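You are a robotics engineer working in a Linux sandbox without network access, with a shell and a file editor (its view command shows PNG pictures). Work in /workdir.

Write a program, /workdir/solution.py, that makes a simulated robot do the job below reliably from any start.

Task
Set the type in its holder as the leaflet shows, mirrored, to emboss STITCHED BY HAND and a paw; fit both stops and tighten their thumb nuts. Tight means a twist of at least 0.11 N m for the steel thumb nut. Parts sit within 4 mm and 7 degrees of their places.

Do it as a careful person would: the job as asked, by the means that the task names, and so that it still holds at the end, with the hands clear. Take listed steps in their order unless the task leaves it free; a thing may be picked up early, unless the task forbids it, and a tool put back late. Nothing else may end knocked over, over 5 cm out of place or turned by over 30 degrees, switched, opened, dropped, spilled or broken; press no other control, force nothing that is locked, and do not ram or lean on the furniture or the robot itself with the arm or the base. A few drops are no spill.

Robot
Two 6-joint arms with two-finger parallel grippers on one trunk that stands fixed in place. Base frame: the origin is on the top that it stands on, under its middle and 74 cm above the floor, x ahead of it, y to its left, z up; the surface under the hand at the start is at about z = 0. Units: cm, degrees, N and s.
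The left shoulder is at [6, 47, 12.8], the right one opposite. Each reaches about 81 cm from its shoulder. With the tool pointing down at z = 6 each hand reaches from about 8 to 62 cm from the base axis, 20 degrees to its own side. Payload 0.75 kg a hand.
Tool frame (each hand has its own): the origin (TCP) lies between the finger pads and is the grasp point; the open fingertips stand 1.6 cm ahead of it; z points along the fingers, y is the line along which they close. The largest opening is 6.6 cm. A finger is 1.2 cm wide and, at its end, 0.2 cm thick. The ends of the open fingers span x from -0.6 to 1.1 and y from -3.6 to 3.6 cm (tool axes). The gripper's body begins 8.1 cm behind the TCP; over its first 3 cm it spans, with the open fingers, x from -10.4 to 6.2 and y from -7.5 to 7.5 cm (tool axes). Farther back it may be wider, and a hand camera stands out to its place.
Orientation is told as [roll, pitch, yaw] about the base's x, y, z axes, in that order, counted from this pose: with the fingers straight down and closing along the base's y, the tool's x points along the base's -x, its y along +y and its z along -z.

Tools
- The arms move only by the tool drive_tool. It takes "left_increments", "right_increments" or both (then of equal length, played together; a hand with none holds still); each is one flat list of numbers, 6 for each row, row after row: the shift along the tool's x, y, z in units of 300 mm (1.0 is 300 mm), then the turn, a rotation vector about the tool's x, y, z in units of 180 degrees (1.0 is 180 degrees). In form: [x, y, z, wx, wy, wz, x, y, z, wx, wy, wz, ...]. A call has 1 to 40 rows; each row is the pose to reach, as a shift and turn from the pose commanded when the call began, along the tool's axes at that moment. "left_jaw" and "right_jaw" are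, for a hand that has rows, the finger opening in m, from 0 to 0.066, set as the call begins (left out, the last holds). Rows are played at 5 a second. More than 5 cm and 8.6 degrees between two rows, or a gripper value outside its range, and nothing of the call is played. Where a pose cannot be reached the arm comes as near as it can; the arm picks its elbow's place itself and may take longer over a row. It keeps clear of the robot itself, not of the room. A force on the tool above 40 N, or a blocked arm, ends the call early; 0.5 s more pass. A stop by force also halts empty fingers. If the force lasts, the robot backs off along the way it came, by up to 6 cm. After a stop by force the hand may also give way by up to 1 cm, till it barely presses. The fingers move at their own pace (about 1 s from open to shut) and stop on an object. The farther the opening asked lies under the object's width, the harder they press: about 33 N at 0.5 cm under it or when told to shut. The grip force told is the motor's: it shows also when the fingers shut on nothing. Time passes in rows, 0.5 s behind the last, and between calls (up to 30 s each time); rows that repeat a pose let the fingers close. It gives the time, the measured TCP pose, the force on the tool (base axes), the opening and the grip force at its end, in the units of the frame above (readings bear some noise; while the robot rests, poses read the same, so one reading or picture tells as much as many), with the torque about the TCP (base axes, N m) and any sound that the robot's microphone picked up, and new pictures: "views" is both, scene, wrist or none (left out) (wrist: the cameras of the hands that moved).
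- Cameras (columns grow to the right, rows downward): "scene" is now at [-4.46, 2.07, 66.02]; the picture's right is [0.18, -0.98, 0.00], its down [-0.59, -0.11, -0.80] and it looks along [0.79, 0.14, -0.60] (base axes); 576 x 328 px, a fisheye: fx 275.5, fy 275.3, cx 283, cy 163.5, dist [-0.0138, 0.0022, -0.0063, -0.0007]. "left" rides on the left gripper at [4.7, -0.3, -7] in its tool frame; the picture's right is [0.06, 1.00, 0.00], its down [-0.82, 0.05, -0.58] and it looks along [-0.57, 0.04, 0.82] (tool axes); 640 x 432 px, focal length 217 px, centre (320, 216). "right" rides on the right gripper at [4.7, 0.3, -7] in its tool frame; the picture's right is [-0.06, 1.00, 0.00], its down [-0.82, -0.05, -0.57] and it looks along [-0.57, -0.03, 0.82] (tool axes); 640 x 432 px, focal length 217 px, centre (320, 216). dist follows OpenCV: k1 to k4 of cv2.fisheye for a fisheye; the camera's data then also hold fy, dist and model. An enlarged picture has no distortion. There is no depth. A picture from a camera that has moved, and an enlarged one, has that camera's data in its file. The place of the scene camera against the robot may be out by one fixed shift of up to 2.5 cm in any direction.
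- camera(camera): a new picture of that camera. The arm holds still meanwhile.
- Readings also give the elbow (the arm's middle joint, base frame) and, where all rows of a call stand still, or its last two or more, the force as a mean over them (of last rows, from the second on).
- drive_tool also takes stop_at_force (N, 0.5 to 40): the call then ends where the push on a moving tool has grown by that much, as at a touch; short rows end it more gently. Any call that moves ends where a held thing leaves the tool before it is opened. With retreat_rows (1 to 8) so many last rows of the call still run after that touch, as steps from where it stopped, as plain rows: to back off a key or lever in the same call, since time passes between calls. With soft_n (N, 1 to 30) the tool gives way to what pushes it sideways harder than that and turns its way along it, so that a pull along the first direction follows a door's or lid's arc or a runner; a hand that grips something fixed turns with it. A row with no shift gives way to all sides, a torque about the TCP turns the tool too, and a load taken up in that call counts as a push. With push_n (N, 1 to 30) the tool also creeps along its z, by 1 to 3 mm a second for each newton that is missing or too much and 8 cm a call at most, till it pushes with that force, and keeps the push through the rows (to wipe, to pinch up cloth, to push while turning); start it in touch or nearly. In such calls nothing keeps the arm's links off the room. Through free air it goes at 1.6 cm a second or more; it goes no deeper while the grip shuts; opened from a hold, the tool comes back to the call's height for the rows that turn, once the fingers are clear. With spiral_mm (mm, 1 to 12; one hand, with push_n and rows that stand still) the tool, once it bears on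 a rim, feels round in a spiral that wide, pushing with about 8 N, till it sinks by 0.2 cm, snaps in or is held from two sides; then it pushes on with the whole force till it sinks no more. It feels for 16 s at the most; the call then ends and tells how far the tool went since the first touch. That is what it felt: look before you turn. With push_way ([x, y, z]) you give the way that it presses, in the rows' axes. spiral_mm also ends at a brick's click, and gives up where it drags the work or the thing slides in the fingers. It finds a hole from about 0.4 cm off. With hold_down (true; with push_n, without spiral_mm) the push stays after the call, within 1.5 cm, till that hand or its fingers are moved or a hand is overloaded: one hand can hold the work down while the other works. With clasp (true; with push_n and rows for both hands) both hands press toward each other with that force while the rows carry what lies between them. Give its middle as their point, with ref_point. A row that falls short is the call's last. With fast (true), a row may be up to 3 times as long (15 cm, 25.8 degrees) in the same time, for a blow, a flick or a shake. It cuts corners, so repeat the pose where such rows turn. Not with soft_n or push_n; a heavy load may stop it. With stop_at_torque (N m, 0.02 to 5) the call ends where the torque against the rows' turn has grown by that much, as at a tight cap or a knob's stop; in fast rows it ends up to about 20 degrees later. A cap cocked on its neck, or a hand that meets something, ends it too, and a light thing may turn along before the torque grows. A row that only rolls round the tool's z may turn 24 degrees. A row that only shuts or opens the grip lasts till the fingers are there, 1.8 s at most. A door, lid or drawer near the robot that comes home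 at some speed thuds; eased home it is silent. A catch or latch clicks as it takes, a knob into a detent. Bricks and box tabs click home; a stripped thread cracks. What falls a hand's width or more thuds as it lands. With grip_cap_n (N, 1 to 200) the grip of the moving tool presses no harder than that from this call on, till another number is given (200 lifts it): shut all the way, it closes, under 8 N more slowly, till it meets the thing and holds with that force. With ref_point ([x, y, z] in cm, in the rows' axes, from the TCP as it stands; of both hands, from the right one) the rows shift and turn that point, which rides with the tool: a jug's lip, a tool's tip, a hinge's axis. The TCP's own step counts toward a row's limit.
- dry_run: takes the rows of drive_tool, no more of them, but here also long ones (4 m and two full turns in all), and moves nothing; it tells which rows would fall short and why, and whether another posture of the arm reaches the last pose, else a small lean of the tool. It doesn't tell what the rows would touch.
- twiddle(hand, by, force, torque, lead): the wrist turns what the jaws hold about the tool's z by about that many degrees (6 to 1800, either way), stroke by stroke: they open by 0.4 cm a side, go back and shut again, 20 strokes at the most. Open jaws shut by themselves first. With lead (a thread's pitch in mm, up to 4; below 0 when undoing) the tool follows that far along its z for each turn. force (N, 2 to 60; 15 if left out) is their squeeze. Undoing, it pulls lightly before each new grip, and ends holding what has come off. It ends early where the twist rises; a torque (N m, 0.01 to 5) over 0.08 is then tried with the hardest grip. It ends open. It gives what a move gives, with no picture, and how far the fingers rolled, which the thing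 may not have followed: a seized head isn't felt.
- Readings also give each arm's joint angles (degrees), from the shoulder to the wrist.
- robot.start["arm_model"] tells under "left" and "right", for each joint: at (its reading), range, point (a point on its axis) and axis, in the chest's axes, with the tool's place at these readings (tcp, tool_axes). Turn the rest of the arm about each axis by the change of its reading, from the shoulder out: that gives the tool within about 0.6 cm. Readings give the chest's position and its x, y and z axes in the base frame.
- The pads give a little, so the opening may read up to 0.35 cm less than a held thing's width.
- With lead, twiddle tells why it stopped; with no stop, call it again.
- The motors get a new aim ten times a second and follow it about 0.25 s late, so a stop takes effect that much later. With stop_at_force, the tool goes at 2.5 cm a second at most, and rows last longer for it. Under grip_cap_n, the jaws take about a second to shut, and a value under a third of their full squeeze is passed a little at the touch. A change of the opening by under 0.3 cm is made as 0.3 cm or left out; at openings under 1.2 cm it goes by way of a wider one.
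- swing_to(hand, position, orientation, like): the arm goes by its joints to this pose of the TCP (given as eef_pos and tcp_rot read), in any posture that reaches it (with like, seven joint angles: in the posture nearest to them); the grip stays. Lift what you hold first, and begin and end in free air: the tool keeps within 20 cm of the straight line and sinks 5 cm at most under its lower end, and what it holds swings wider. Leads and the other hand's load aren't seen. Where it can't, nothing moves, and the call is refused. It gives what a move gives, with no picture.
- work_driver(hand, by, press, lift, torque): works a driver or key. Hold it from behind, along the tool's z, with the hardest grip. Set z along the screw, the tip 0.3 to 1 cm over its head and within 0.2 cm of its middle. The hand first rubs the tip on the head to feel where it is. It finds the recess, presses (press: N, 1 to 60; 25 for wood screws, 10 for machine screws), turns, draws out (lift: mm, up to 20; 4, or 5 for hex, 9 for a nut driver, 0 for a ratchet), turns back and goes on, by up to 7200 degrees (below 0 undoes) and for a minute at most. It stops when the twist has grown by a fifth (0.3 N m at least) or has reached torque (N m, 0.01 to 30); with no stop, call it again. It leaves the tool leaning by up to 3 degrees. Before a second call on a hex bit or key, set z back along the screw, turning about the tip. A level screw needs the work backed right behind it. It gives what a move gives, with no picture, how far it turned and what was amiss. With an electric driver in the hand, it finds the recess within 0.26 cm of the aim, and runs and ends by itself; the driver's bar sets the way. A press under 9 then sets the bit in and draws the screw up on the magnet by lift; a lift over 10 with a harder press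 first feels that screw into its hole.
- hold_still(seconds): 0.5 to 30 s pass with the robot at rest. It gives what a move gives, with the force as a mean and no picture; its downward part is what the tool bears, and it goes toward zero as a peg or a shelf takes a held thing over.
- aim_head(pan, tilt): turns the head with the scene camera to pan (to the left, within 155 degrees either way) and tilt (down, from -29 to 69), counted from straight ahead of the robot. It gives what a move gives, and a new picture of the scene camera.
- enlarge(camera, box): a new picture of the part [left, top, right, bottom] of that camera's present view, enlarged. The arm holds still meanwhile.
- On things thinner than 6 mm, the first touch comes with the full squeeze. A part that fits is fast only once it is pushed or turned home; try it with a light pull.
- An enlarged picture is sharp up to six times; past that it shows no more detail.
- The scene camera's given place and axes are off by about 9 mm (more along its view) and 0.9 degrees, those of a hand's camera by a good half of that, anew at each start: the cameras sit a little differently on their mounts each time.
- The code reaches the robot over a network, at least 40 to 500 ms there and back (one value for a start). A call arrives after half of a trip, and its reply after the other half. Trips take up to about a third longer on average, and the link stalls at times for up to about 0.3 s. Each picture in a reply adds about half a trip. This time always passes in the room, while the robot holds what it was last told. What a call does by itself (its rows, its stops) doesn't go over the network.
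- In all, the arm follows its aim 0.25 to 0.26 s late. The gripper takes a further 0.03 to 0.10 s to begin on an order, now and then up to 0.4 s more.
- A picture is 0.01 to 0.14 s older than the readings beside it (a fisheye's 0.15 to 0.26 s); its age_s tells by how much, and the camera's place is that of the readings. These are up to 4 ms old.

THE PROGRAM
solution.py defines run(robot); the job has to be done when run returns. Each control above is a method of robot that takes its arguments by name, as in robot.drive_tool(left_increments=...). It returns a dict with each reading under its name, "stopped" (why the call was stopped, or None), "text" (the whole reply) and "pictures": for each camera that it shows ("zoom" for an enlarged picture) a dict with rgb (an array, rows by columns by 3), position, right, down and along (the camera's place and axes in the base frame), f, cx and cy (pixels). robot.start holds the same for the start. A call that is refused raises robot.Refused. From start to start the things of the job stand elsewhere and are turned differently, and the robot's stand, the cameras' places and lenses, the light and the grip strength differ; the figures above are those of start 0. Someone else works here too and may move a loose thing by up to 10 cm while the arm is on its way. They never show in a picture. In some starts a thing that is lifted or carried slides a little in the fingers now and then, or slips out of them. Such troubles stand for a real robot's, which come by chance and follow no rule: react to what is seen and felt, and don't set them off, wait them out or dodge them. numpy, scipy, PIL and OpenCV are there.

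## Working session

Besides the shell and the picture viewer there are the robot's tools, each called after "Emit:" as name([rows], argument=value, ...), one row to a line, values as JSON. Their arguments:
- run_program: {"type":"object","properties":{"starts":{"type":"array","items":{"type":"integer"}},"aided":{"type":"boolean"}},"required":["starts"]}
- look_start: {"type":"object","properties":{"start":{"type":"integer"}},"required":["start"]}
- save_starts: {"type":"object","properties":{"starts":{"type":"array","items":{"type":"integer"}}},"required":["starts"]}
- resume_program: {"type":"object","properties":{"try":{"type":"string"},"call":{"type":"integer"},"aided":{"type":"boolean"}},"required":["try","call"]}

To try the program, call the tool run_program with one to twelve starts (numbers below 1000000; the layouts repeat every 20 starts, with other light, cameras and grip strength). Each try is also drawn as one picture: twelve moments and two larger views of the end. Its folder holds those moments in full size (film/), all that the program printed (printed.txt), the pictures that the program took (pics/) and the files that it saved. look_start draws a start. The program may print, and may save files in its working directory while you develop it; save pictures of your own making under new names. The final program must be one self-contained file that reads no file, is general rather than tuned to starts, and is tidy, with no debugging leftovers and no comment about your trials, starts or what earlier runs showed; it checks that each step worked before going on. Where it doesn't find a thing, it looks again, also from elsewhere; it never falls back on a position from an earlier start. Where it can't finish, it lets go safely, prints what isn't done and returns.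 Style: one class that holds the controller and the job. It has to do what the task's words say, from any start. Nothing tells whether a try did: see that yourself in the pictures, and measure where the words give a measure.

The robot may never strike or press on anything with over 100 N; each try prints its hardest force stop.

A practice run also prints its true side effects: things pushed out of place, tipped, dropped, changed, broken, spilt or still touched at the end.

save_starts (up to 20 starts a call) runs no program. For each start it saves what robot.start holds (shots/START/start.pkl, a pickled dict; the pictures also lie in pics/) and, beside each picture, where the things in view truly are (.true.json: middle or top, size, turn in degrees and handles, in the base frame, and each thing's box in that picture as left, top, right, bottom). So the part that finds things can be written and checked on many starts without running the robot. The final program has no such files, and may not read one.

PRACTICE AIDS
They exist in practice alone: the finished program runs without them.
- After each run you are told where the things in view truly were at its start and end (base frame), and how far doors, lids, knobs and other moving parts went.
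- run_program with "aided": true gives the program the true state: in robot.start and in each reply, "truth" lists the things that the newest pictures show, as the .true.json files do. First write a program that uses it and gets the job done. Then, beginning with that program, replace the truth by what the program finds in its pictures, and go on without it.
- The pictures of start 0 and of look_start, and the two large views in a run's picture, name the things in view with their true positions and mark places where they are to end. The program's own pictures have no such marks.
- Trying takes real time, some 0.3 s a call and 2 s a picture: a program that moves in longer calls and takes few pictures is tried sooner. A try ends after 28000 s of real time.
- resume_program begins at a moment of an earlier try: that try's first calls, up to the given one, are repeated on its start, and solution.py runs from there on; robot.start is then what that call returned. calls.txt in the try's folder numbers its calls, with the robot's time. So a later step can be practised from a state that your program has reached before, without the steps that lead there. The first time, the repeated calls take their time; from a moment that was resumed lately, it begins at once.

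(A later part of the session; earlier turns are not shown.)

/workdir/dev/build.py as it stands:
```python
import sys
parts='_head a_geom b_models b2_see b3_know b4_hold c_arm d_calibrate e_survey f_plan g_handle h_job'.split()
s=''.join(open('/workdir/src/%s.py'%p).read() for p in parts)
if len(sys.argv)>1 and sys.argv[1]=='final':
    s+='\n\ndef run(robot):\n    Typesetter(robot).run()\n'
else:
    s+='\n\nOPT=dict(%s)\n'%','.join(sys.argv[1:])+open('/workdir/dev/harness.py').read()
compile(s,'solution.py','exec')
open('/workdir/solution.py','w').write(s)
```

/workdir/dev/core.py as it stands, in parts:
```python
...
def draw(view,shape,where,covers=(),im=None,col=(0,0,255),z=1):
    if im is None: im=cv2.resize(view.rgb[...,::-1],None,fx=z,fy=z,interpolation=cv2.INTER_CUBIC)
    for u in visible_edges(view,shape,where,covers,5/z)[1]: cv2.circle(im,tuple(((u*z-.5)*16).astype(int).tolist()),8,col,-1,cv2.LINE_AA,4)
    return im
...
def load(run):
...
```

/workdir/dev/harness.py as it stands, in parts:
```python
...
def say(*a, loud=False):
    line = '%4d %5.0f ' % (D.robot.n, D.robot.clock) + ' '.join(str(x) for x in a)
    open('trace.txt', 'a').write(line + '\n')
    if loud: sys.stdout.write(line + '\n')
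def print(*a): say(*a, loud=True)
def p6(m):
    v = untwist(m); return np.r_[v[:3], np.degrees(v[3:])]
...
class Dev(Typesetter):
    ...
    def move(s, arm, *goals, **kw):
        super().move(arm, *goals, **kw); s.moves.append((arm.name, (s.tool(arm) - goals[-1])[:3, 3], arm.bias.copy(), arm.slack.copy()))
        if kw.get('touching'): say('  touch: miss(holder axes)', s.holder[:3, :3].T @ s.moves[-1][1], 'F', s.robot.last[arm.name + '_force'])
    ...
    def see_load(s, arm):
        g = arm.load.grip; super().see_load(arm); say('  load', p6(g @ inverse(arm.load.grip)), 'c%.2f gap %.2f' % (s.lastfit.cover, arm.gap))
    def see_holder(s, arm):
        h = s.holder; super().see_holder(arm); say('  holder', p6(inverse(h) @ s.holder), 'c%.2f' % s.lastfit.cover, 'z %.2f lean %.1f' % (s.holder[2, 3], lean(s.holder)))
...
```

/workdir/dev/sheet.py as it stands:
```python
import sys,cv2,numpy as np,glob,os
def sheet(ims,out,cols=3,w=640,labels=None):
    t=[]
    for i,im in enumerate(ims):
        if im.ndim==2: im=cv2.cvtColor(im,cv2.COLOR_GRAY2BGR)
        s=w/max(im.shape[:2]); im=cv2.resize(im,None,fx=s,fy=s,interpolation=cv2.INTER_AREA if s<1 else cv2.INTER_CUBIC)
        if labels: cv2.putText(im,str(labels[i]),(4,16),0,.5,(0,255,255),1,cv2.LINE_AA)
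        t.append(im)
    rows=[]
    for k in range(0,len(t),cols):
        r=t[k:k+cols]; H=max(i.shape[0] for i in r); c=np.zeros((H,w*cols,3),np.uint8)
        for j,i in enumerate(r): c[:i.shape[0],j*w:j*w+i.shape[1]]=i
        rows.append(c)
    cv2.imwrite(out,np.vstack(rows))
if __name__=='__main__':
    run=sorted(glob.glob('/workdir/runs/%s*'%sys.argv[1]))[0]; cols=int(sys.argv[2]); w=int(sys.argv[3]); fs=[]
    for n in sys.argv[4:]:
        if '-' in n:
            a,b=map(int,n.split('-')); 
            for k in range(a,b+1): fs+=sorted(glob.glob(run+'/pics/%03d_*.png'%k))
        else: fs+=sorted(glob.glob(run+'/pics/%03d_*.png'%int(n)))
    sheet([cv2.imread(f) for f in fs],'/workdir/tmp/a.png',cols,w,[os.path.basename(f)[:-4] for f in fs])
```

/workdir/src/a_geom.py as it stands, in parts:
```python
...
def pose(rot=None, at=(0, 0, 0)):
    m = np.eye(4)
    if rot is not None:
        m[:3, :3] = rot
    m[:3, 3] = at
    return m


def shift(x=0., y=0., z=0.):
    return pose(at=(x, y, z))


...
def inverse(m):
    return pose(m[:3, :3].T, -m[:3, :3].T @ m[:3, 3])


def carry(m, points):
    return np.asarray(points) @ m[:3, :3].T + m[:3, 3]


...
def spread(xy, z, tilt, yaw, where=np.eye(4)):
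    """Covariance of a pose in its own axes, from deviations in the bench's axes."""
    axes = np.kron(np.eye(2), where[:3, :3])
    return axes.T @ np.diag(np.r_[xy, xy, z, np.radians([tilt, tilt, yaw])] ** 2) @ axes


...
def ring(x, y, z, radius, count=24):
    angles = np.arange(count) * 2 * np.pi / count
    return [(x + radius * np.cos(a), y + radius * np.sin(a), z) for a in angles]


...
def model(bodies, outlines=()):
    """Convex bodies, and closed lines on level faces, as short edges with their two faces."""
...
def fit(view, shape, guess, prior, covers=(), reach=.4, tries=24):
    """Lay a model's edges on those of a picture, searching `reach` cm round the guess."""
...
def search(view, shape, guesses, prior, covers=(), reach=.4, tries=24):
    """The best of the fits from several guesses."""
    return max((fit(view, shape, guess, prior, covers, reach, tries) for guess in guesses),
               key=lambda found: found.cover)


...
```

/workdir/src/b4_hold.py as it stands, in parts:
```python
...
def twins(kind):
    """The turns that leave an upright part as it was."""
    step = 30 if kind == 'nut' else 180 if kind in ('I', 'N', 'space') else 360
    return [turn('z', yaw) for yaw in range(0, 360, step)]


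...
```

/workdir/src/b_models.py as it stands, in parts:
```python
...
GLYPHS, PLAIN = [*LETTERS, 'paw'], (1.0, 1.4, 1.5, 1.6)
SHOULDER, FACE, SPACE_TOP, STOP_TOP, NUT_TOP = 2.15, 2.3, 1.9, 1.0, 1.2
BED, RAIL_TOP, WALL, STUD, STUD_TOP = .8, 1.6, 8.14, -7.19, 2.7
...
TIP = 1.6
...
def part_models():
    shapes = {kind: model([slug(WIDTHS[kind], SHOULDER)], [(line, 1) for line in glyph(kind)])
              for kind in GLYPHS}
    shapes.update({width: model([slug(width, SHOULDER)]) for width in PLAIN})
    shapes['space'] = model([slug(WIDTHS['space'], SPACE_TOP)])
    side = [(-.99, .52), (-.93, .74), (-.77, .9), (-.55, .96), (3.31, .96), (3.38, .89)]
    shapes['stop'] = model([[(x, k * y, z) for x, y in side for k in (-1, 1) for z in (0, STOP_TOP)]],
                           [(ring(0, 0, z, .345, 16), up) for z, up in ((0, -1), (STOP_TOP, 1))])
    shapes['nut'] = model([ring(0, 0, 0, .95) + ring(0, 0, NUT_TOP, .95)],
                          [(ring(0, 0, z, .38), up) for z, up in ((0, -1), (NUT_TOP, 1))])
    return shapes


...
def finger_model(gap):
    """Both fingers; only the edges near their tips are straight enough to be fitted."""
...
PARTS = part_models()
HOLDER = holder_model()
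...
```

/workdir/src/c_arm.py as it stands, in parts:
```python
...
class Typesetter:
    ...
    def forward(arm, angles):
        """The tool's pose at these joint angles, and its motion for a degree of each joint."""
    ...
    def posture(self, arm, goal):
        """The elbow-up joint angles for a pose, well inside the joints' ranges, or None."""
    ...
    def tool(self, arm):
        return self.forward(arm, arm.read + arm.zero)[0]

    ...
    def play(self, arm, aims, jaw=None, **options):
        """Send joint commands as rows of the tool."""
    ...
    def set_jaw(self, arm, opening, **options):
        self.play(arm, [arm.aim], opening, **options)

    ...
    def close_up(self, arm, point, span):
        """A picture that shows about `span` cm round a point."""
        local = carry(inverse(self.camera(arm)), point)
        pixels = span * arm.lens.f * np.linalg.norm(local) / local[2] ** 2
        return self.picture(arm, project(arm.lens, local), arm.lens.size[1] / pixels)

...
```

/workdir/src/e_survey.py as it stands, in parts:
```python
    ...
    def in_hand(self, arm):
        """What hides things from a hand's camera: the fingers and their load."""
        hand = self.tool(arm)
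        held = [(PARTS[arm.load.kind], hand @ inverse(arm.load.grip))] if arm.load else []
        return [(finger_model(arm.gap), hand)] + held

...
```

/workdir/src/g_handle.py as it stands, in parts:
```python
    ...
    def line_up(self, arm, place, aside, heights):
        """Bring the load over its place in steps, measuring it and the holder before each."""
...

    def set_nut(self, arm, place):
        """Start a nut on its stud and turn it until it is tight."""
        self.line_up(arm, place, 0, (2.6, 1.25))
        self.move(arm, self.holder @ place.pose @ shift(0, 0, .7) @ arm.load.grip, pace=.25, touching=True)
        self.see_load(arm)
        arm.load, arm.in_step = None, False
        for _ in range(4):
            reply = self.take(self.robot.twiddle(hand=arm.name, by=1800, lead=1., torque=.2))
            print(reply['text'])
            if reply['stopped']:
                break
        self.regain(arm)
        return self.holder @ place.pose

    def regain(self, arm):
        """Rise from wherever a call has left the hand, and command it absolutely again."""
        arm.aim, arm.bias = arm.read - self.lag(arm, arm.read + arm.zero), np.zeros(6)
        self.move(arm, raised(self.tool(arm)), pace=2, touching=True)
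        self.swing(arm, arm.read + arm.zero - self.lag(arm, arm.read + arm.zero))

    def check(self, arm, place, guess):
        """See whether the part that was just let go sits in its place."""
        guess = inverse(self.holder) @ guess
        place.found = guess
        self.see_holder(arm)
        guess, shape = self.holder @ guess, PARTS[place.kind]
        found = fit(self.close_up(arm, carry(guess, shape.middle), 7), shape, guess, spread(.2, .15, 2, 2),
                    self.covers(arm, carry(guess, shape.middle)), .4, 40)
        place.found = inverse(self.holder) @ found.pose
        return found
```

View /workdir/tmp/b.png

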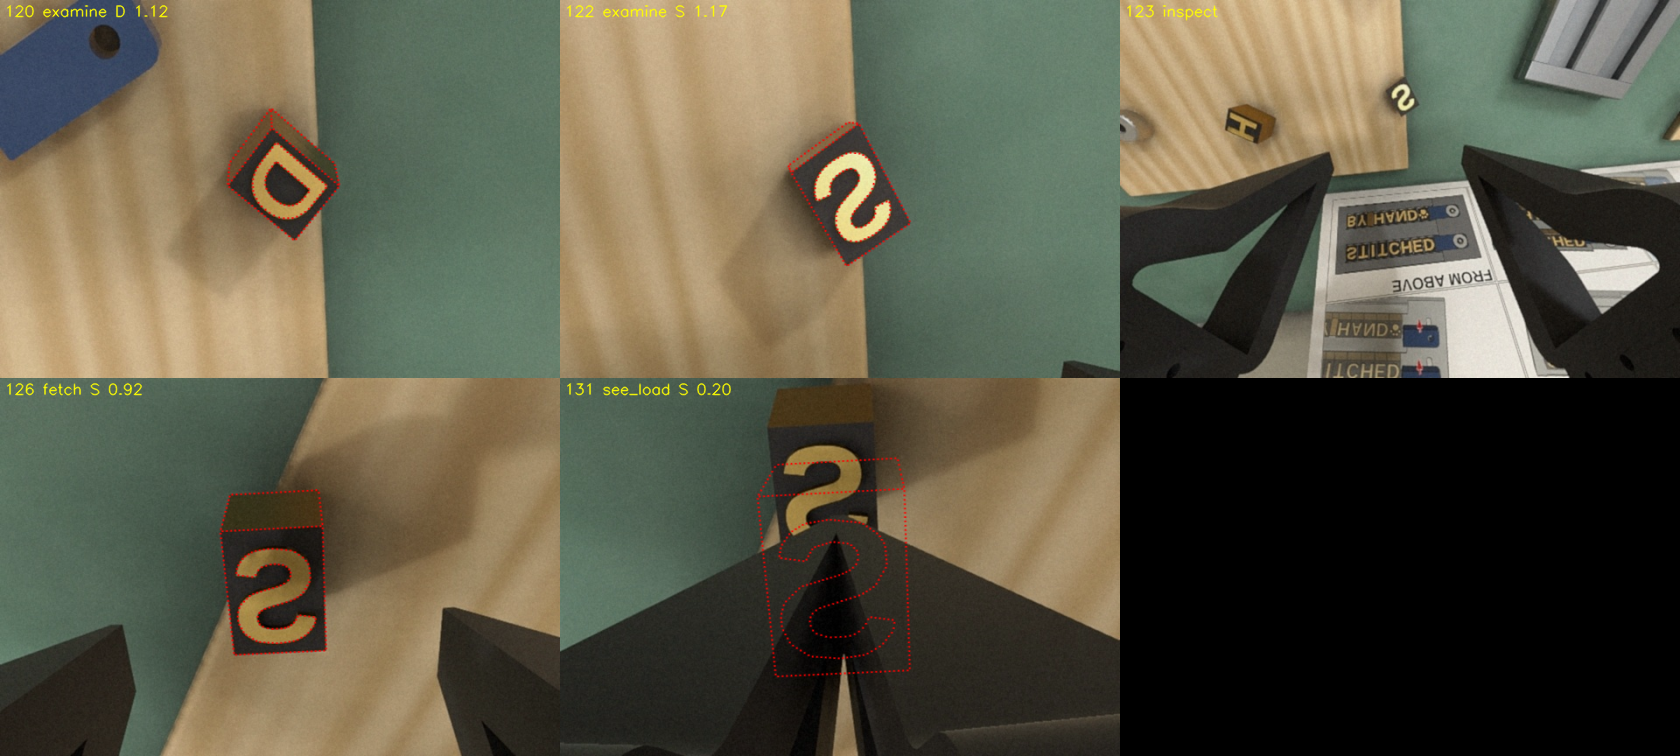

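View /workdir/tmp/a.png

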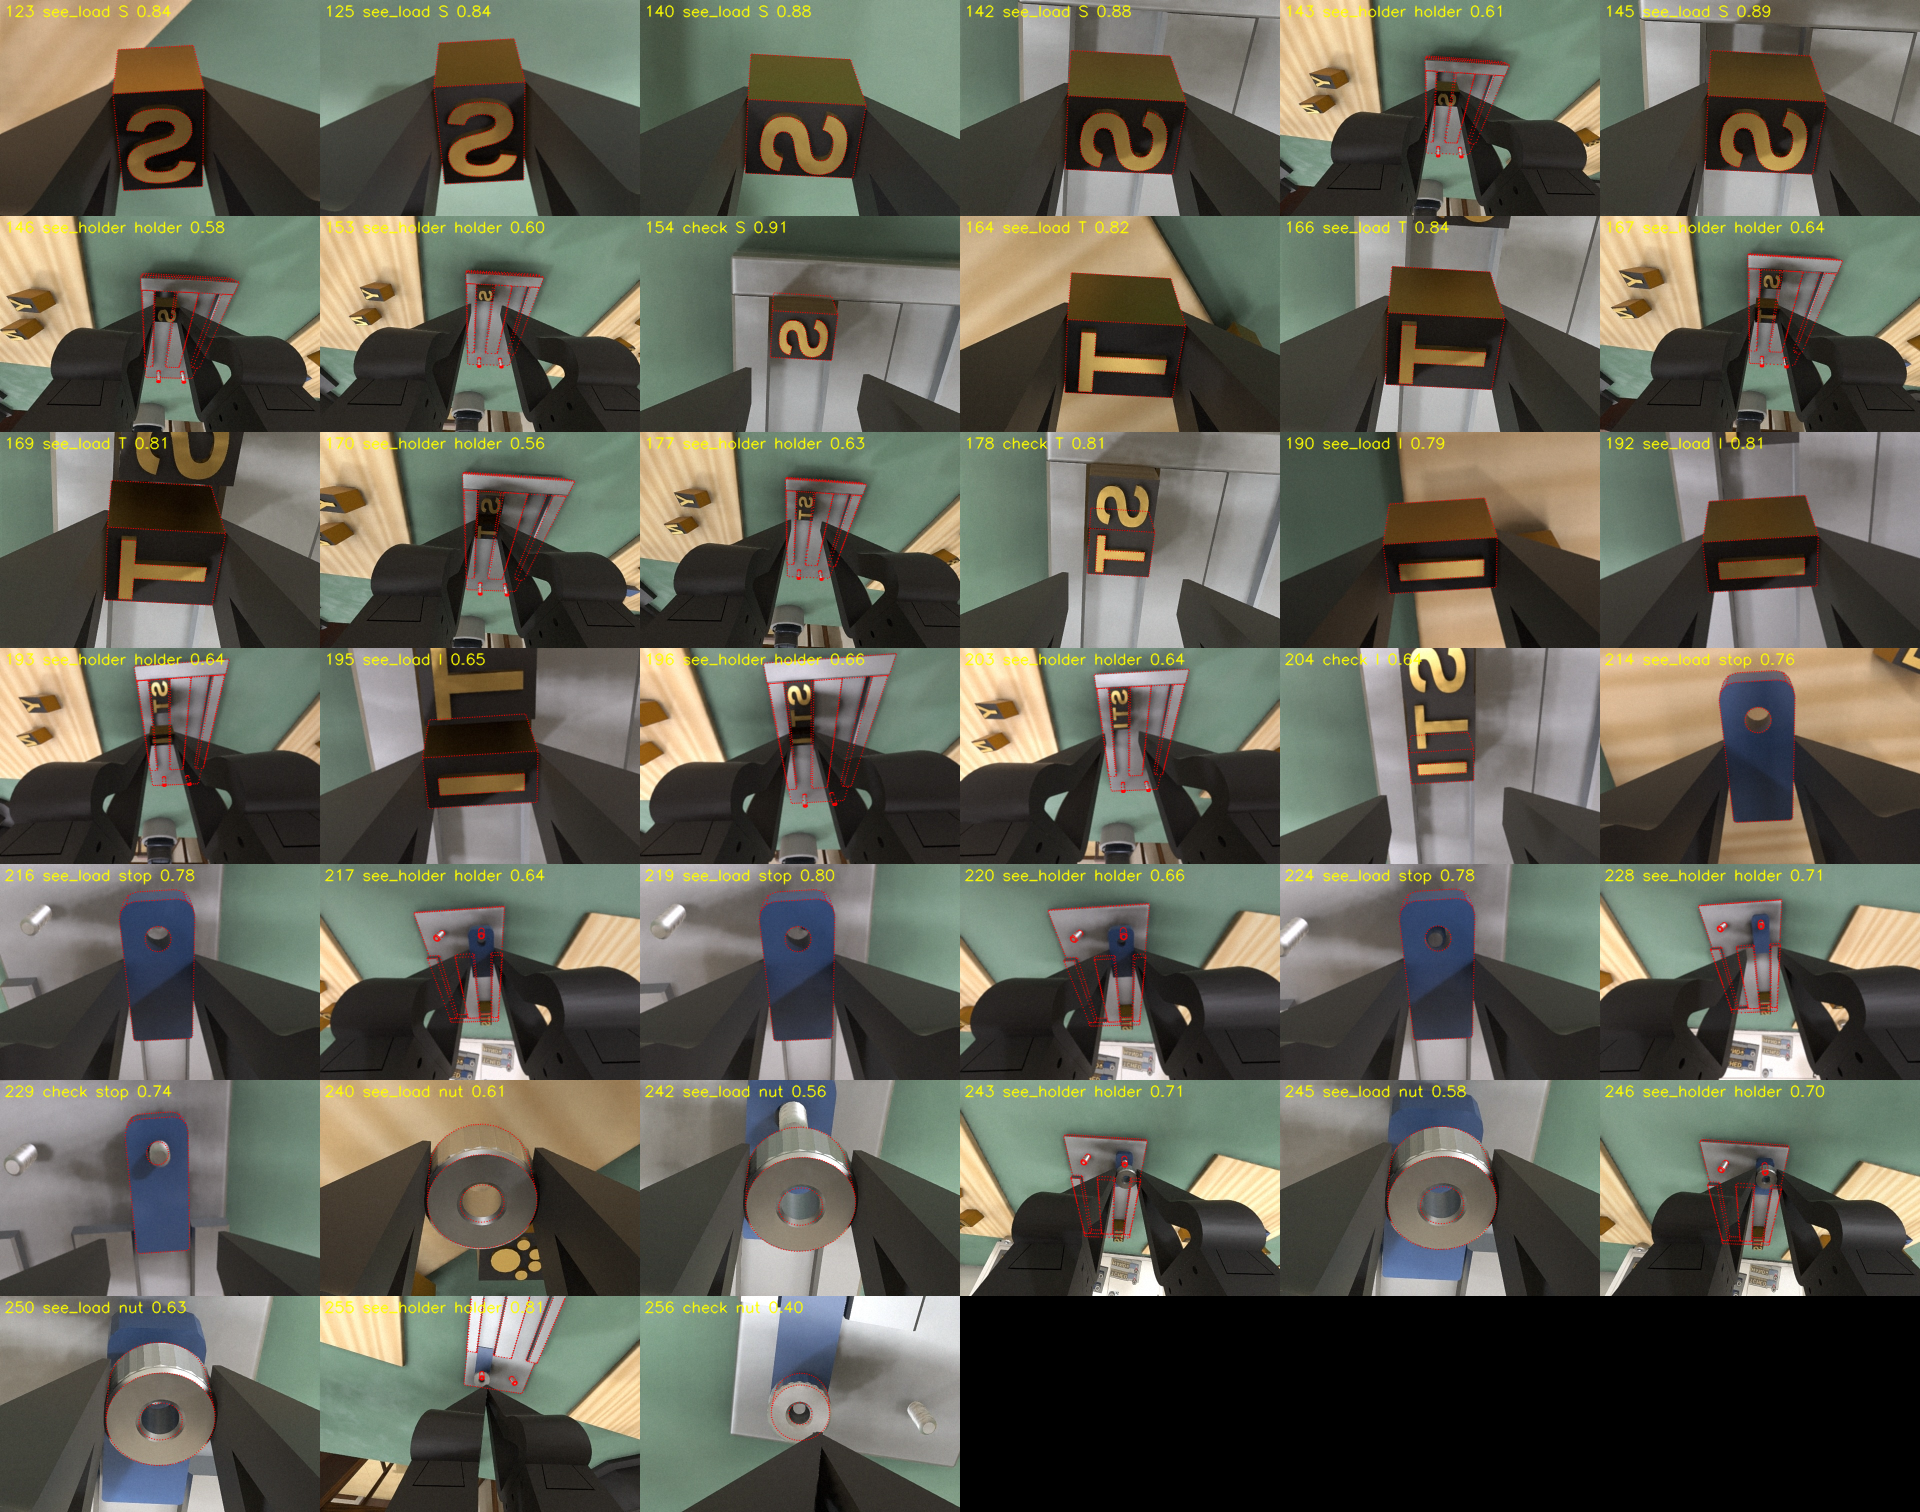

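```bash
cd /workdir/dev; python - <<'E'
from core import *
D=pickle.load(open('/workdir/runs/013_start19/log.pkl','rb'))
ims=[]
for l in D['log']:
    if l['n'] in (229,250,255,256): ims.append(cv2.imdecode(l['jpg'],1)[...,::-1].copy()); print(l['n'],l['tool'][:3,3],l['read'],l['gap'])
print([ (a.zero) for a in D['arms']])
f=sorted(glob.glob('/workdir/runs/013_start19/film/*')); print(f)
ims+= [cv2.imread(x) for x in f[-2:]]
sheet(ims,'/workdir/tmp/a.png',3,640)
E
tail -12 ../runs/013_start19/calls.txt; ls ../runs/013_start19
```

```text
229 [24.33  1.61  7.49] [70.36 35.98 66.27 -2.59 78.28 58.07] 2.72
250 [22.59  1.33  4.46] [71.31 31.23 79.98 -2.43 69.48 76.76] 1.88
255 [22.3   0.98  8.37] [ 72.42  29.29  75.46  -4.09  76.1  -96.16] 0.0
256 [22.3   0.98  8.37] [ 72.42  29.29  75.46  -4.09  76.1  -96.16] 0.0
[array([-1.04,  0.06,  0.06,  1.8 , -0.73,  2.79]), array([-0.85, -0.07, -0.38,  2.12, -0.56,  2.04])]
['/workdir/runs/013_start19/film/00_0s.png', '/workdir/runs/013_start19/film/01_27s.png', '/workdir/runs/013_start19/film/02_51s.png', '/workdir/runs/013_start19/film/03_75s.png', '/workdir/runs/013_start19/film/04_99s.png', '/workdir/runs/013_start19/film/05_125s.png', '/workdir/runs/013_start19/film/06_147s.png', '/workdir/runs/013_start19/film/07_186s.png', '/workdir/runs/013_start19/film/08_224s.png', '/workdir/runs/013_start19/film/09_282s.png', '/workdir/runs/013_start19/film/10_332s.png', '/workdir/runs/013_start19/film/11_486s.png']
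246 349.3 s camera
247 350.5 s drive_tool
248 351.6 s drive_tool
249 353.0 s drive_tool
250 353.3 s enlarge
251 415.9 s twiddle
252 476.0 s twiddle
253 477.6 s drive_tool
254 478.6 s swing_to
255 478.9 s camera
256 479.4 s enlarge
257 485.6 s drive_tool
calls.txt
film
film.png
log.pkl
pics
printed.txt
solution.py
trace.txt
```

View /workdir/tmp/a.png

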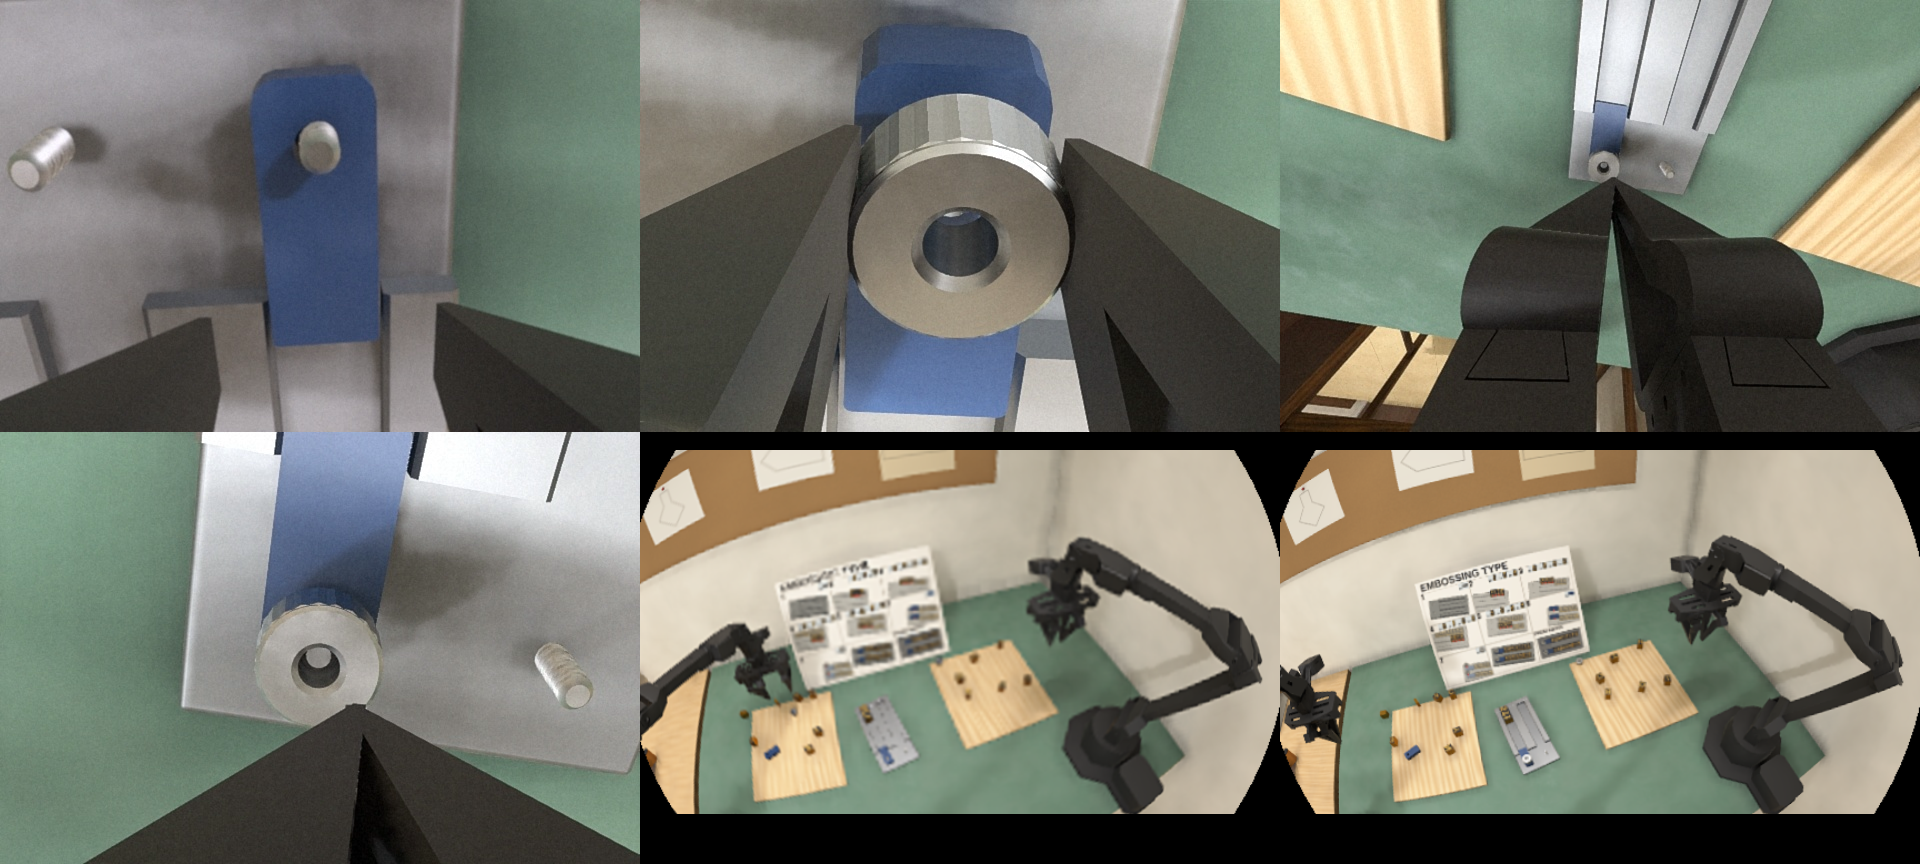

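```bash
cd /workdir/dev; python - <<'E'
from core import *
D=pickle.load(open('/workdir/runs/013_start19/log.pkl','rb'))
L={l['n']:l for l in D['log']}
def V(l): return Record(rgb=cv2.imdecode(l['jpg'],1),f=l['f'],centre=l['centre'],camera=l['camera'],blurred={})
side = [(-.99, .52), (-.93, .74), (-.77, .9), (-.55, .96), (3.31, .96), (3.38, .89)]
for T in (.8,.9,1.0,1.1,1.2,1.3):
    m=model([[(x, k * y, z) for x, y in side for k in (-1, 1) for z in (0, T)]],[(ring(0, 0, z, .345, 16), up) for z, up in ((0, -1), (T, 1))])
    out=[]
    for n in (214,216,219,224,229):
        l=L[n]; g=l['fits'][-1][2]@shift(z=1-T); f=fit(V(l),m,g,spread(.2,.3,1,2),[(finger_model(l['gap']),l['tool'])],.3,60); out.append('%.2f z%.2f'%(f.cover,f.pose[2,3]))
    print(T,out)
for R,r,c,h in ((.95,.38,0.001,1.2),(1,.43,.07,1.2),(1,.33,.07,1.2),(1,.43,.07,1.1),(1,.43,.07,1.3),(1,.43,.09,1.2),(1,.41,.07,1.2)):
    m=model([sum((ring(0,0,z,q) for z,q in ((0,R-c),(c,R),(h-c,R),(h,R-c))),[])],[(ring(0,0,z,r),up) for z,up in ((0,-1),(h,1))])
    out=[]
    for n in (240,242,245,250,256):
        l=L[n]; g=l['fits'][-1][2]@shift(z=1.2-h); f=fit(V(l),m,g,spread(.2,.5,1,2),[(finger_model(l['gap']),l['tool'])],.5,60); out.append('%.2f z%.2f'%(f.cover,f.pose[2,3]))
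    print(R,r,c,h,out)
E
```

```text
0.8 ['0.70 z5.63', '0.68 z4.24', '0.69 z3.11', '0.66 z2.18', '0.70 z1.09']
0.9 ['0.77 z5.50', '0.76 z4.12', '0.77 z2.99', '0.73 z2.05', '0.69 z0.96']
1.0 ['0.76 z5.36', '0.75 z3.98', '0.77 z2.86', '0.73 z1.92', '0.67 z0.83']
1.1 ['0.70 z5.24', '0.71 z3.85', '0.72 z2.73', '0.69 z1.78', '0.65 z0.70']
1.2 ['0.68 z5.17', '0.69 z3.78', '0.70 z2.66', '0.66 z1.72', '0.62 z0.58']
1.3 ['0.68 z5.08', '0.68 z3.69', '0.70 z2.57', '0.66 z1.64', '0.65 z0.58']
0.95 0.38 0.001 1.2 ['0.70 z5.48', '0.66 z4.26', '0.66 z3.01', '0.67 z2.53', '0.52 z2.16']
1 0.43 0.07 1.2 ['0.61 z5.54', '0.58 z4.26', '0.63 z3.02', '0.61 z2.54', '0.54 z2.38']
1 0.33 0.07 1.2 ['0.55 z5.54', '0.53 z4.26', '0.56 z3.02', '0.56 z2.54', '0.52 z2.26']
1 0.43 0.07 1.1 ['0.68 z5.71', '0.63 z4.43', '0.69 z3.19', '0.68 z2.71', '0.57 z2.47']
1 0.43 0.07 1.3 ['0.61 z5.52', '0.57 z4.24', '0.59 z2.98', '0.58 z2.52', '0.54 z2.27']
1 0.43 0.09 1.2 ['0.57 z5.59', '0.50 z4.51', '0.52 z3.08', '0.52 z2.61', '0.52 z2.47']
1 0.41 0.07 1.2 ['0.53 z5.55', '0.53 z4.27', '0.56 z3.03', '0.55 z2.54', '0.48 z2.38']
```

```bash
cd /workdir/dev; python - <<'E'
from core import *
D=pickle.load(open('/workdir/runs/013_start19/log.pkl','rb'))
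L={l['n']:l for l in D['log']}
VV={n:Record(rgb=cv2.imdecode(l['jpg'],1),f=l['f'],centre=l['centre'],camera=l['camera'],blurred={}) for n,l in L.items() if n>230}
res=[]
for r,c,h in product((.39,.41,.43,.45),(.05,.07,.1),(.9,1.0,1.1,1.2)):
    R=1.
    m=model([sum((ring(0,0,z,q) for z,q in ((0,R-c),(c,R),(h-c,R),(h,R-c))),[])],[(ring(0,0,z,r),up) for z,up in ((0,-1),(h,1))])
    F=[fit(VV[n],m,L[n]['fits'][-1][2]@shift(z=1.2-h),spread(.2,.3,1,2),[(finger_model(L[n]['gap']),L[n]['tool'])],.3,40) for n in (240,245,250)]
    res.append((np.mean([f.cover for f in F]),r,c,h,F[2].pose[2,3],m,F))
res.sort(key=lambda x:-x[0])
for x in res[:6]: print(np.round(x[:5],2))
m,F=res[0][5:]
sheet([draw(VV[n],m,f.pose,z=2)[100:800,300:1000] for n,f in zip((240,245,250),F)],'/workdir/tmp/a.png',3,600)
E
```

```text
[0.68 0.43 0.07 1.1  2.71]
[0.67 0.43 0.05 1.1  2.64]
[0.67 0.45 0.05 1.1  2.63]
[0.64 0.39 0.05 1.1  2.63]
[0.62 0.39 0.07 1.1  2.71]
[0.62 0.41 0.05 1.1  2.64]
```

View /workdir/tmp/a.png

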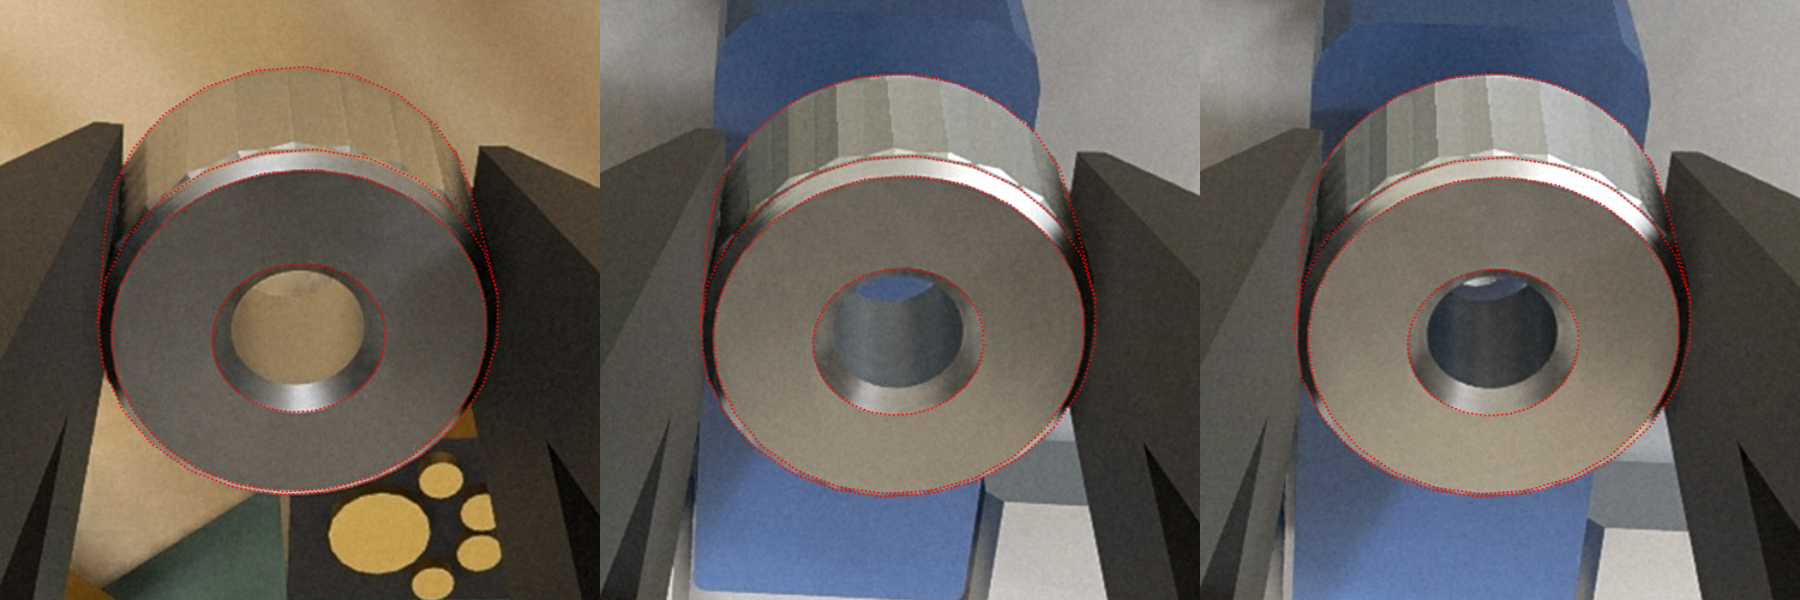

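```bash
cd /workdir; cat > dev/ed.py <<'E'
import os,re
os.chdir('/workdir')
def sub(f,a,b):
    f='src/%s.py'%f if '/' not in f else f
    s=open(f).read(); assert a in s,(f,a); open(f,'w').write(s.replace(a,b,1))
def put(f,text):
    """replace (or append) each def in text, by name"""
    f='src/%s.py'%f; s=open(f).read(); text=text.strip('\n')+'\n'
    ind=re.match(r' *',text).group(0)
    for chunk in re.split(r'\n+(?=%sdef )'%ind,text):
        name=re.match(r' *def (\w+)',chunk).group(1); chunk=chunk.rstrip('\n')+'\n'
        m=re.search(r'^%sdef %s\(.*\n(?:(?:%s .*)?\n)*'%(ind,name,ind),s,re.M)
        if m:
            old=m.group(0); tail=old[len(old.rstrip('\n'))+1:]
            s=s[:m.start()]+chunk+tail+s[m.end():]
        else: s=s.rstrip('\n')+'\n'+('\n' if ind else '\n\n')+chunk
    open(f,'w').write(s)
def drop(f,name):
    f='src/%s.py'%f; s=open(f).read()
    m=re.search(r'^( *)def %s\(.*\n(?:(?:\1 .*)?\n)*'%name,s,re.M); assert m,name
    open(f,'w').write(s[:m.start()]+s[m.end():])
E
cd dev; python - <<'E'
from ed import *
sub('b_models','2.15, 2.3, 1.9, 1.0, 1.2','2.15, 2.3, 1.9, .95, 1.08')
sub('b_models','''    shapes['nut'] = model([ring(0, 0, 0, .95) + ring(0, 0, NUT_TOP, .95)],
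                          [(ring(0, 0, z, .38), up)''','''    profile = ((0, .91), (.07, .98), (NUT_TOP - .07, .98), (NUT_TOP, .91))
    shapes['nut'] = model([[point for z, radius in profile for point in ring(0, 0, z, radius)]],
                          [(ring(0, 0, z, .42), up)''')
put('g_handle','''
    def set_nut(self, arm, place):
        """Start a nut on its stud and turn it until it is tight."""
        sense = np.sign(-self.forward(arm, arm.read)[1][5, 5])
        grips = [twin @ arm.load.grip for twin in twins('nut')]
        postures = [self.posture(arm, self.holder @ place.pose @ grip) for grip in grips]
        arm.load.grip = grips[np.argmin([np.inf if angles is None else sense * angles[5] for angles in postures])]
        self.line_up(arm, place, 0, (2.6, 1.3))
        self.move(arm, self.holder @ place.pose @ shift(0, 0, .6) @ arm.load.grip, pace=.25, touching=True)
        self.see_load(arm)
        nut = self.tool(arm) @ inverse(arm.load.grip)
        say('nut at', (inverse(self.holder @ place.pose) @ nut)[:3, 3], 'limits', arm.limits[:, 5], sense)
        arm.load = None
        for stroke in range(14):
            try:
                self.roll(arm, 165 * sense, stop_at_torque=.2)
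            except RuntimeError as e:
                say(self.robot.last['text'])
                arm.jaw = 3.
                break
            say('stroke', stroke, 'tool', self.tool(arm)[:3, 3], 'lag', (arm.aim - arm.read)[5].round(2), 'T', self.robot.last[arm.name + '_wrist_torque'], 'gap', arm.gap)
            self.set_jaw(arm, 3.)
            self.roll(arm, -165 * sense)
            self.see_holder(arm)
            guess = self.holder @ place.pose @ shift(z=(inverse(self.holder @ place.pose) @ nut)[2, 3])
            found = fit(self.close_up(arm, carry(guess, PARTS['nut'].middle), 4), PARTS['nut'], guess, spread(.1, .15, 1, 1), self.in_hand(arm), .3, 40)
            nut = found.pose
            say('   nut', p6(inverse(self.holder @ place.pose) @ nut), found.cover.round(2), 'in tool', (inverse(self.tool(arm)) @ nut)[:3, 3])
            goal = self.tool(arm)
            goal[:3, 3] = carry(nut, (0, 0, .25 + TIP))
            self.move(arm, goal)
            self.set_jaw(arm, 0)
        self.regain(arm)
        return self.holder @ place.pose

    def roll(self, arm, angle, **options):
        """Turn the hand about its own axis until the last joint is commanded to this angle."""
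        end = np.r_[arm.aim[:5], angle]
        self.play(arm, list(np.linspace(arm.aim, end, int(abs(angle - arm.aim[5]) / 23) + 2)[1:]), **options)
''')
E
python build.py "resume=('013_start19',229)"
```

```text
(no output)
```

Emit:
resume_program(try="013_start19", call=229, aided=true)

```text
start 19: the program ran to its end; ended at 451 s after 76 calls; force stops 0; side effects: none; picture: runs/014_start19/film.png
truly, at the start (base frame, cm): type holder middle [29.4, 0.4, 1.4], turned 10.0 degrees; letter s block middle [31.1, -16.3, 2.0], turned 139.0 degrees; letter t block middle [44.9, 33.0, 2.0], turned 53.0 degrees; letter i block middle [44.7, -30.9, 2.0], turned 89.0 degrees; letter t block middle [45.3, 39.7, 1.0], turned -2.0 degrees; letter c block middle [45.5, 17.0, 2.0], turned 100.0 degrees; letter e block middle [35.1, 35.5, 2.0], turned -91.0 degrees; letter d block middle [37.4, -21.7, 2.0], turned 100.0 degrees; letter b block middle [32.2, -21.8, 2.0], turned -112.0 degrees; letter y block middle [33.6, 16.5, 2.0], turned 6.0 degrees; space block middle [45.9, 28.0, 1.7], turned -62.0 degrees; letter h block middle [42.3, -27.8, 2.0], turned -177.0 degrees; letter a block middle [30.3, -37.7, 2.0], turned 67.0 degrees; letter n block middle [29.3, 19.3, 2.0], turned -163.0 degrees; letter d block middle [31.0, -30.6, 2.0], turned 57.0 degrees; paw block middle [45.6, 21.4, 2.0], turned -37.0 degrees
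truly, at the end (base frame, cm): type holder middle [29.8, 0.8, 1.4], turned 6.0 degrees; letter s block middle [37.0, 3.8, 2.0], turned 6.0 degrees; letter t block middle [35.5, 3.6, 2.0], turned 6.0 degrees; letter i block middle [34.2, 3.5, 2.0], turned -173.0 degrees; letter t block middle [45.3, 39.7, 1.0], turned -2.0 degrees; letter c block middle [45.5, 17.0, 2.0], turned 100.0 degrees; letter h block middle [44.5, -36.8, 2.0], turned -120.0 degrees; letter e block middle [35.1, 35.5, 2.0], turned -91.0 degrees; letter d block middle [37.4, -21.7, 2.0], turned 100.0 degrees; letter b block middle [32.2, -21.8, 2.0], turned -112.0 degrees; letter y block middle [33.6, 16.5, 2.0], turned 6.0 degrees; space block middle [45.9, 28.0, 1.7], turned -62.0 degrees; letter h block middle [42.3, -27.8, 2.0], turned -177.0 degrees; letter a block middle [30.3, -37.7, 2.0], turned 67.0 degrees; letter n block middle [29.3, 19.3, 2.0], turned -163.0 degrees; letter d block middle [31.0, -30.6, 2.0], turned 57.0 degrees
 305   451 real 119 cpu 3
```

```bash
cd /workdir; cat runs/014*/trace.txt | cut -c1-200 | tail -90
```

```text
 229     0 == advance nut
 232   332   examine [41.78 23.13  1.04] ('nut', np.float64(0.99), 0, True, array([42.04, 23.25,  1.86]))
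 233   332  inspect nut -> ('nut', np.float64(0.99), 0, array([42.04, 23.25,  1.86]))
 233   332  plan left tilt 0 room 0.36 open 3.2 goal None cpu 0.1
 240   342   load [ 0.06 -0.02 -0.05  0.25 -0.21  0.02] c0.62 gap 1.84
 242   348   load [0.   0.   0.   0.34 0.02 0.03] c0.66 gap 1.84
 243   348   holder [-0.14 -0.11  0.28  0.41 -0.04 -0.23] c0.81 z 0.08 lean 0.3
 245   351   load [ 0.   -0.01  0.01 -0.17 -0.04  0.06] c0.66 gap 1.84
 246   351   holder [ 0.01  0.03 -0.1   0.24  0.02 -0.07] c0.80 z -0.02 lean 0.5
 249   355   touch: miss(holder axes) [-0.   -0.09  0.38] F [3.1, -10.0, 14.1]
 250   355   load [-0.01 -0.01 -0.01  0.05  0.41  0.07] c0.67 gap 1.84
 250   355 nut at [-0.02 -0.11  0.98] limits [-175.  175.] -1.0
 251   360 stroke 0 tool [22.52  1.26  4.59] lag -0.28 T [0.17, 0.15, 0.04] gap 1.84
 254   365   holder [-0.07  0.02 -0.01 -0.44  0.24 -0.62] c0.83 z -0.03 lean 0.2
 255   365    nut [ 0.01 -0.16  0.88 -0.08  0.18  0.3 ] 0.71 in tool [ 0.21 -0.11  1.48]
 258   372 stroke 1 tool [22.52  1.29  4.53] lag -0.76 T [0.27, -0.02, -0.01] gap 1.88
 261   377   holder [ 0.01 -0.01 -0.05  0.25 -0.28 -0.06] c0.79 z -0.08 lean 0.3
 262   377    nut [ 0.03 -0.17  0.83 -0.17  0.32  0.01] 0.7 in tool [0.08 0.3  1.97]
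 265   384 stroke 2 tool [22.4   1.41  4.09] lag -1.02 T [-0.22, -0.03, 0.01] gap 1.88
 268   389   holder [ 0.01  0.01  0.04 -0.39  0.29  0.07] c0.83 z -0.04 lean 0.2
 269   389    nut [ 0.01 -0.16  0.69 -0.03  0.46 -0.3 ] 0.71 in tool [ 0.24 -0.08  1.51]
 272   396 stroke 3 tool [22.53  1.23  4.38] lag -0.8 T [0.24, -0.08, 0.04] gap 1.88
 275   401   holder [ 0.02 -0.02 -0.01  0.38 -0.22  0.05] c0.81 z -0.04 lean 0.3
 276   401    nut [ 0.01 -0.19  0.64 -0.24  0.54 -0.28] 0.75 in tool [0.08 0.23 1.94]
 279   408 stroke 4 tool [22.48  1.31  3.91] lag -0.86 T [-0.3, -0.07, 0.09] gap 1.88
 282   414   holder [-0.01 -0.03  0.01 -0.35  0.27  0.14] c0.85 z -0.04 lean 0.2
 283   414    nut [ 0.   -0.17  0.5  -0.    0.3  -0.36] 0.74 in tool [ 0.21 -0.12  1.6 ]
 286   420 stroke 5 tool [22.55  1.2   4.14] lag -0.84 T [0.31, 0.02, 0.03] gap 1.88
 289   426   holder [ 0.03 -0.04  0.   -0.04  0.    0.09] c0.82 z -0.03 lean 0.2
 290   426    nut [ 0.01 -0.18  0.42  0.09  0.37 -0.21] 0.73 in tool [0.05 0.22 1.88]
 293   434 stroke 6 tool [22.43  1.55  3.58] lag -1.52 T [0.07, 0.17, 0.26] gap 1.88
 296   439   holder [-0.06  0.16  0.02  0.04 -0.01 -0.85] c0.81 z -0.01 lean 0.2
 297   439    nut [ 0.01 -0.16  0.34  0.26  0.3  -0.18] 0.75 in tool [-0.01 -0.09  1.46]
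 300   444 STOP drive_tool stopped in row 3 (left hand): the held thing left the tool; the commanded pose is now the measured one
 300   444 clock: 444.2
left_eef_pos: [22.09, 1.18, 4.65]
left_tcp_rot: [1.0, -2.2, 30.1]
left_force: [1.4, -3.8, 1.7]
left_wrist_torque: [0.22, 0.0, -0.01]
left_finger_gap: 0.0
left_finger_force: 25.3
left_joint angles: [71.4, 32.0, 0.0, 78.5, -2.0, 70.9, 102.2]
left_elbow: [12.7, 27.23, 35.1]
right_eef_pos: [26.01, -38.44, 22.61]
right_tcp_rot: [-1.7, -1.0, 2.6]
right_force: [0.1, 0.0, -0.2]
right_wrist_torque: [-0.01, -0.02, -0.02]
right_finger_gap: 2.72
right_finger_force: 0.0
right_joint angles: [25.0, -27.1, 0.0, 116.4, -1.9, 90.4, 22.3]
right_elbow: [-1.61, -50.48, 42.22]
left joints allow a turn about the tool's z of: [270.0, -70.0]
chest position: [-0.01, -0.0, 12.79]
chest axes: [[1.0, 0.0, 0.0], [0.0, 1.0, 0.0], [0.0, 0.0, 1.0]]
head pan, tilt: [-21.4, 43.9]
stopped in row 3 (left hand): the held thing left the tool; the commanded pose is now the measured one
 301   446   touch: miss(holder axes) [-0.17  0.3  -1.69] F [-1.0, 4.3, -5.6]
 303   447   holder [ 0.36  0.25  0.21  0.59  0.38 -1.16] c0.55 z 0.19 lean 0.8
 304   447  check nut [-0.05  0.14  0.02 -0.81  0.61  0.04] c0.72
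 305   451 real 119 cpu 3
```

```bash
cd /workdir/dev; python - <<'E'
from core import *
D=pickle.load(open('/workdir/runs/014_start19/log.pkl','rb'))
ims=[]
for l in D['log']:
    if l['n'] in (246,250,296,297,303,304):
        v=Record(rgb=cv2.imdecode(l['jpg'],1),f=l['f'],centre=l['centre'],camera=l['camera'],blurred={})
        name,g,p,c=l['fits'][-1]
        if name=='holder': im=draw(v,HOLDER,p,z=4)[0:1000,700:1900]
        else: im=draw(v,HOLDER,l['holder'],z=2); draw(v,PARTS['nut'],p,im=im,z=2,col=(0,255,0))
        ims.append(im)
sheet(ims,'/workdir/tmp/a.png',3,660)
E
```

```text
(no output)
```

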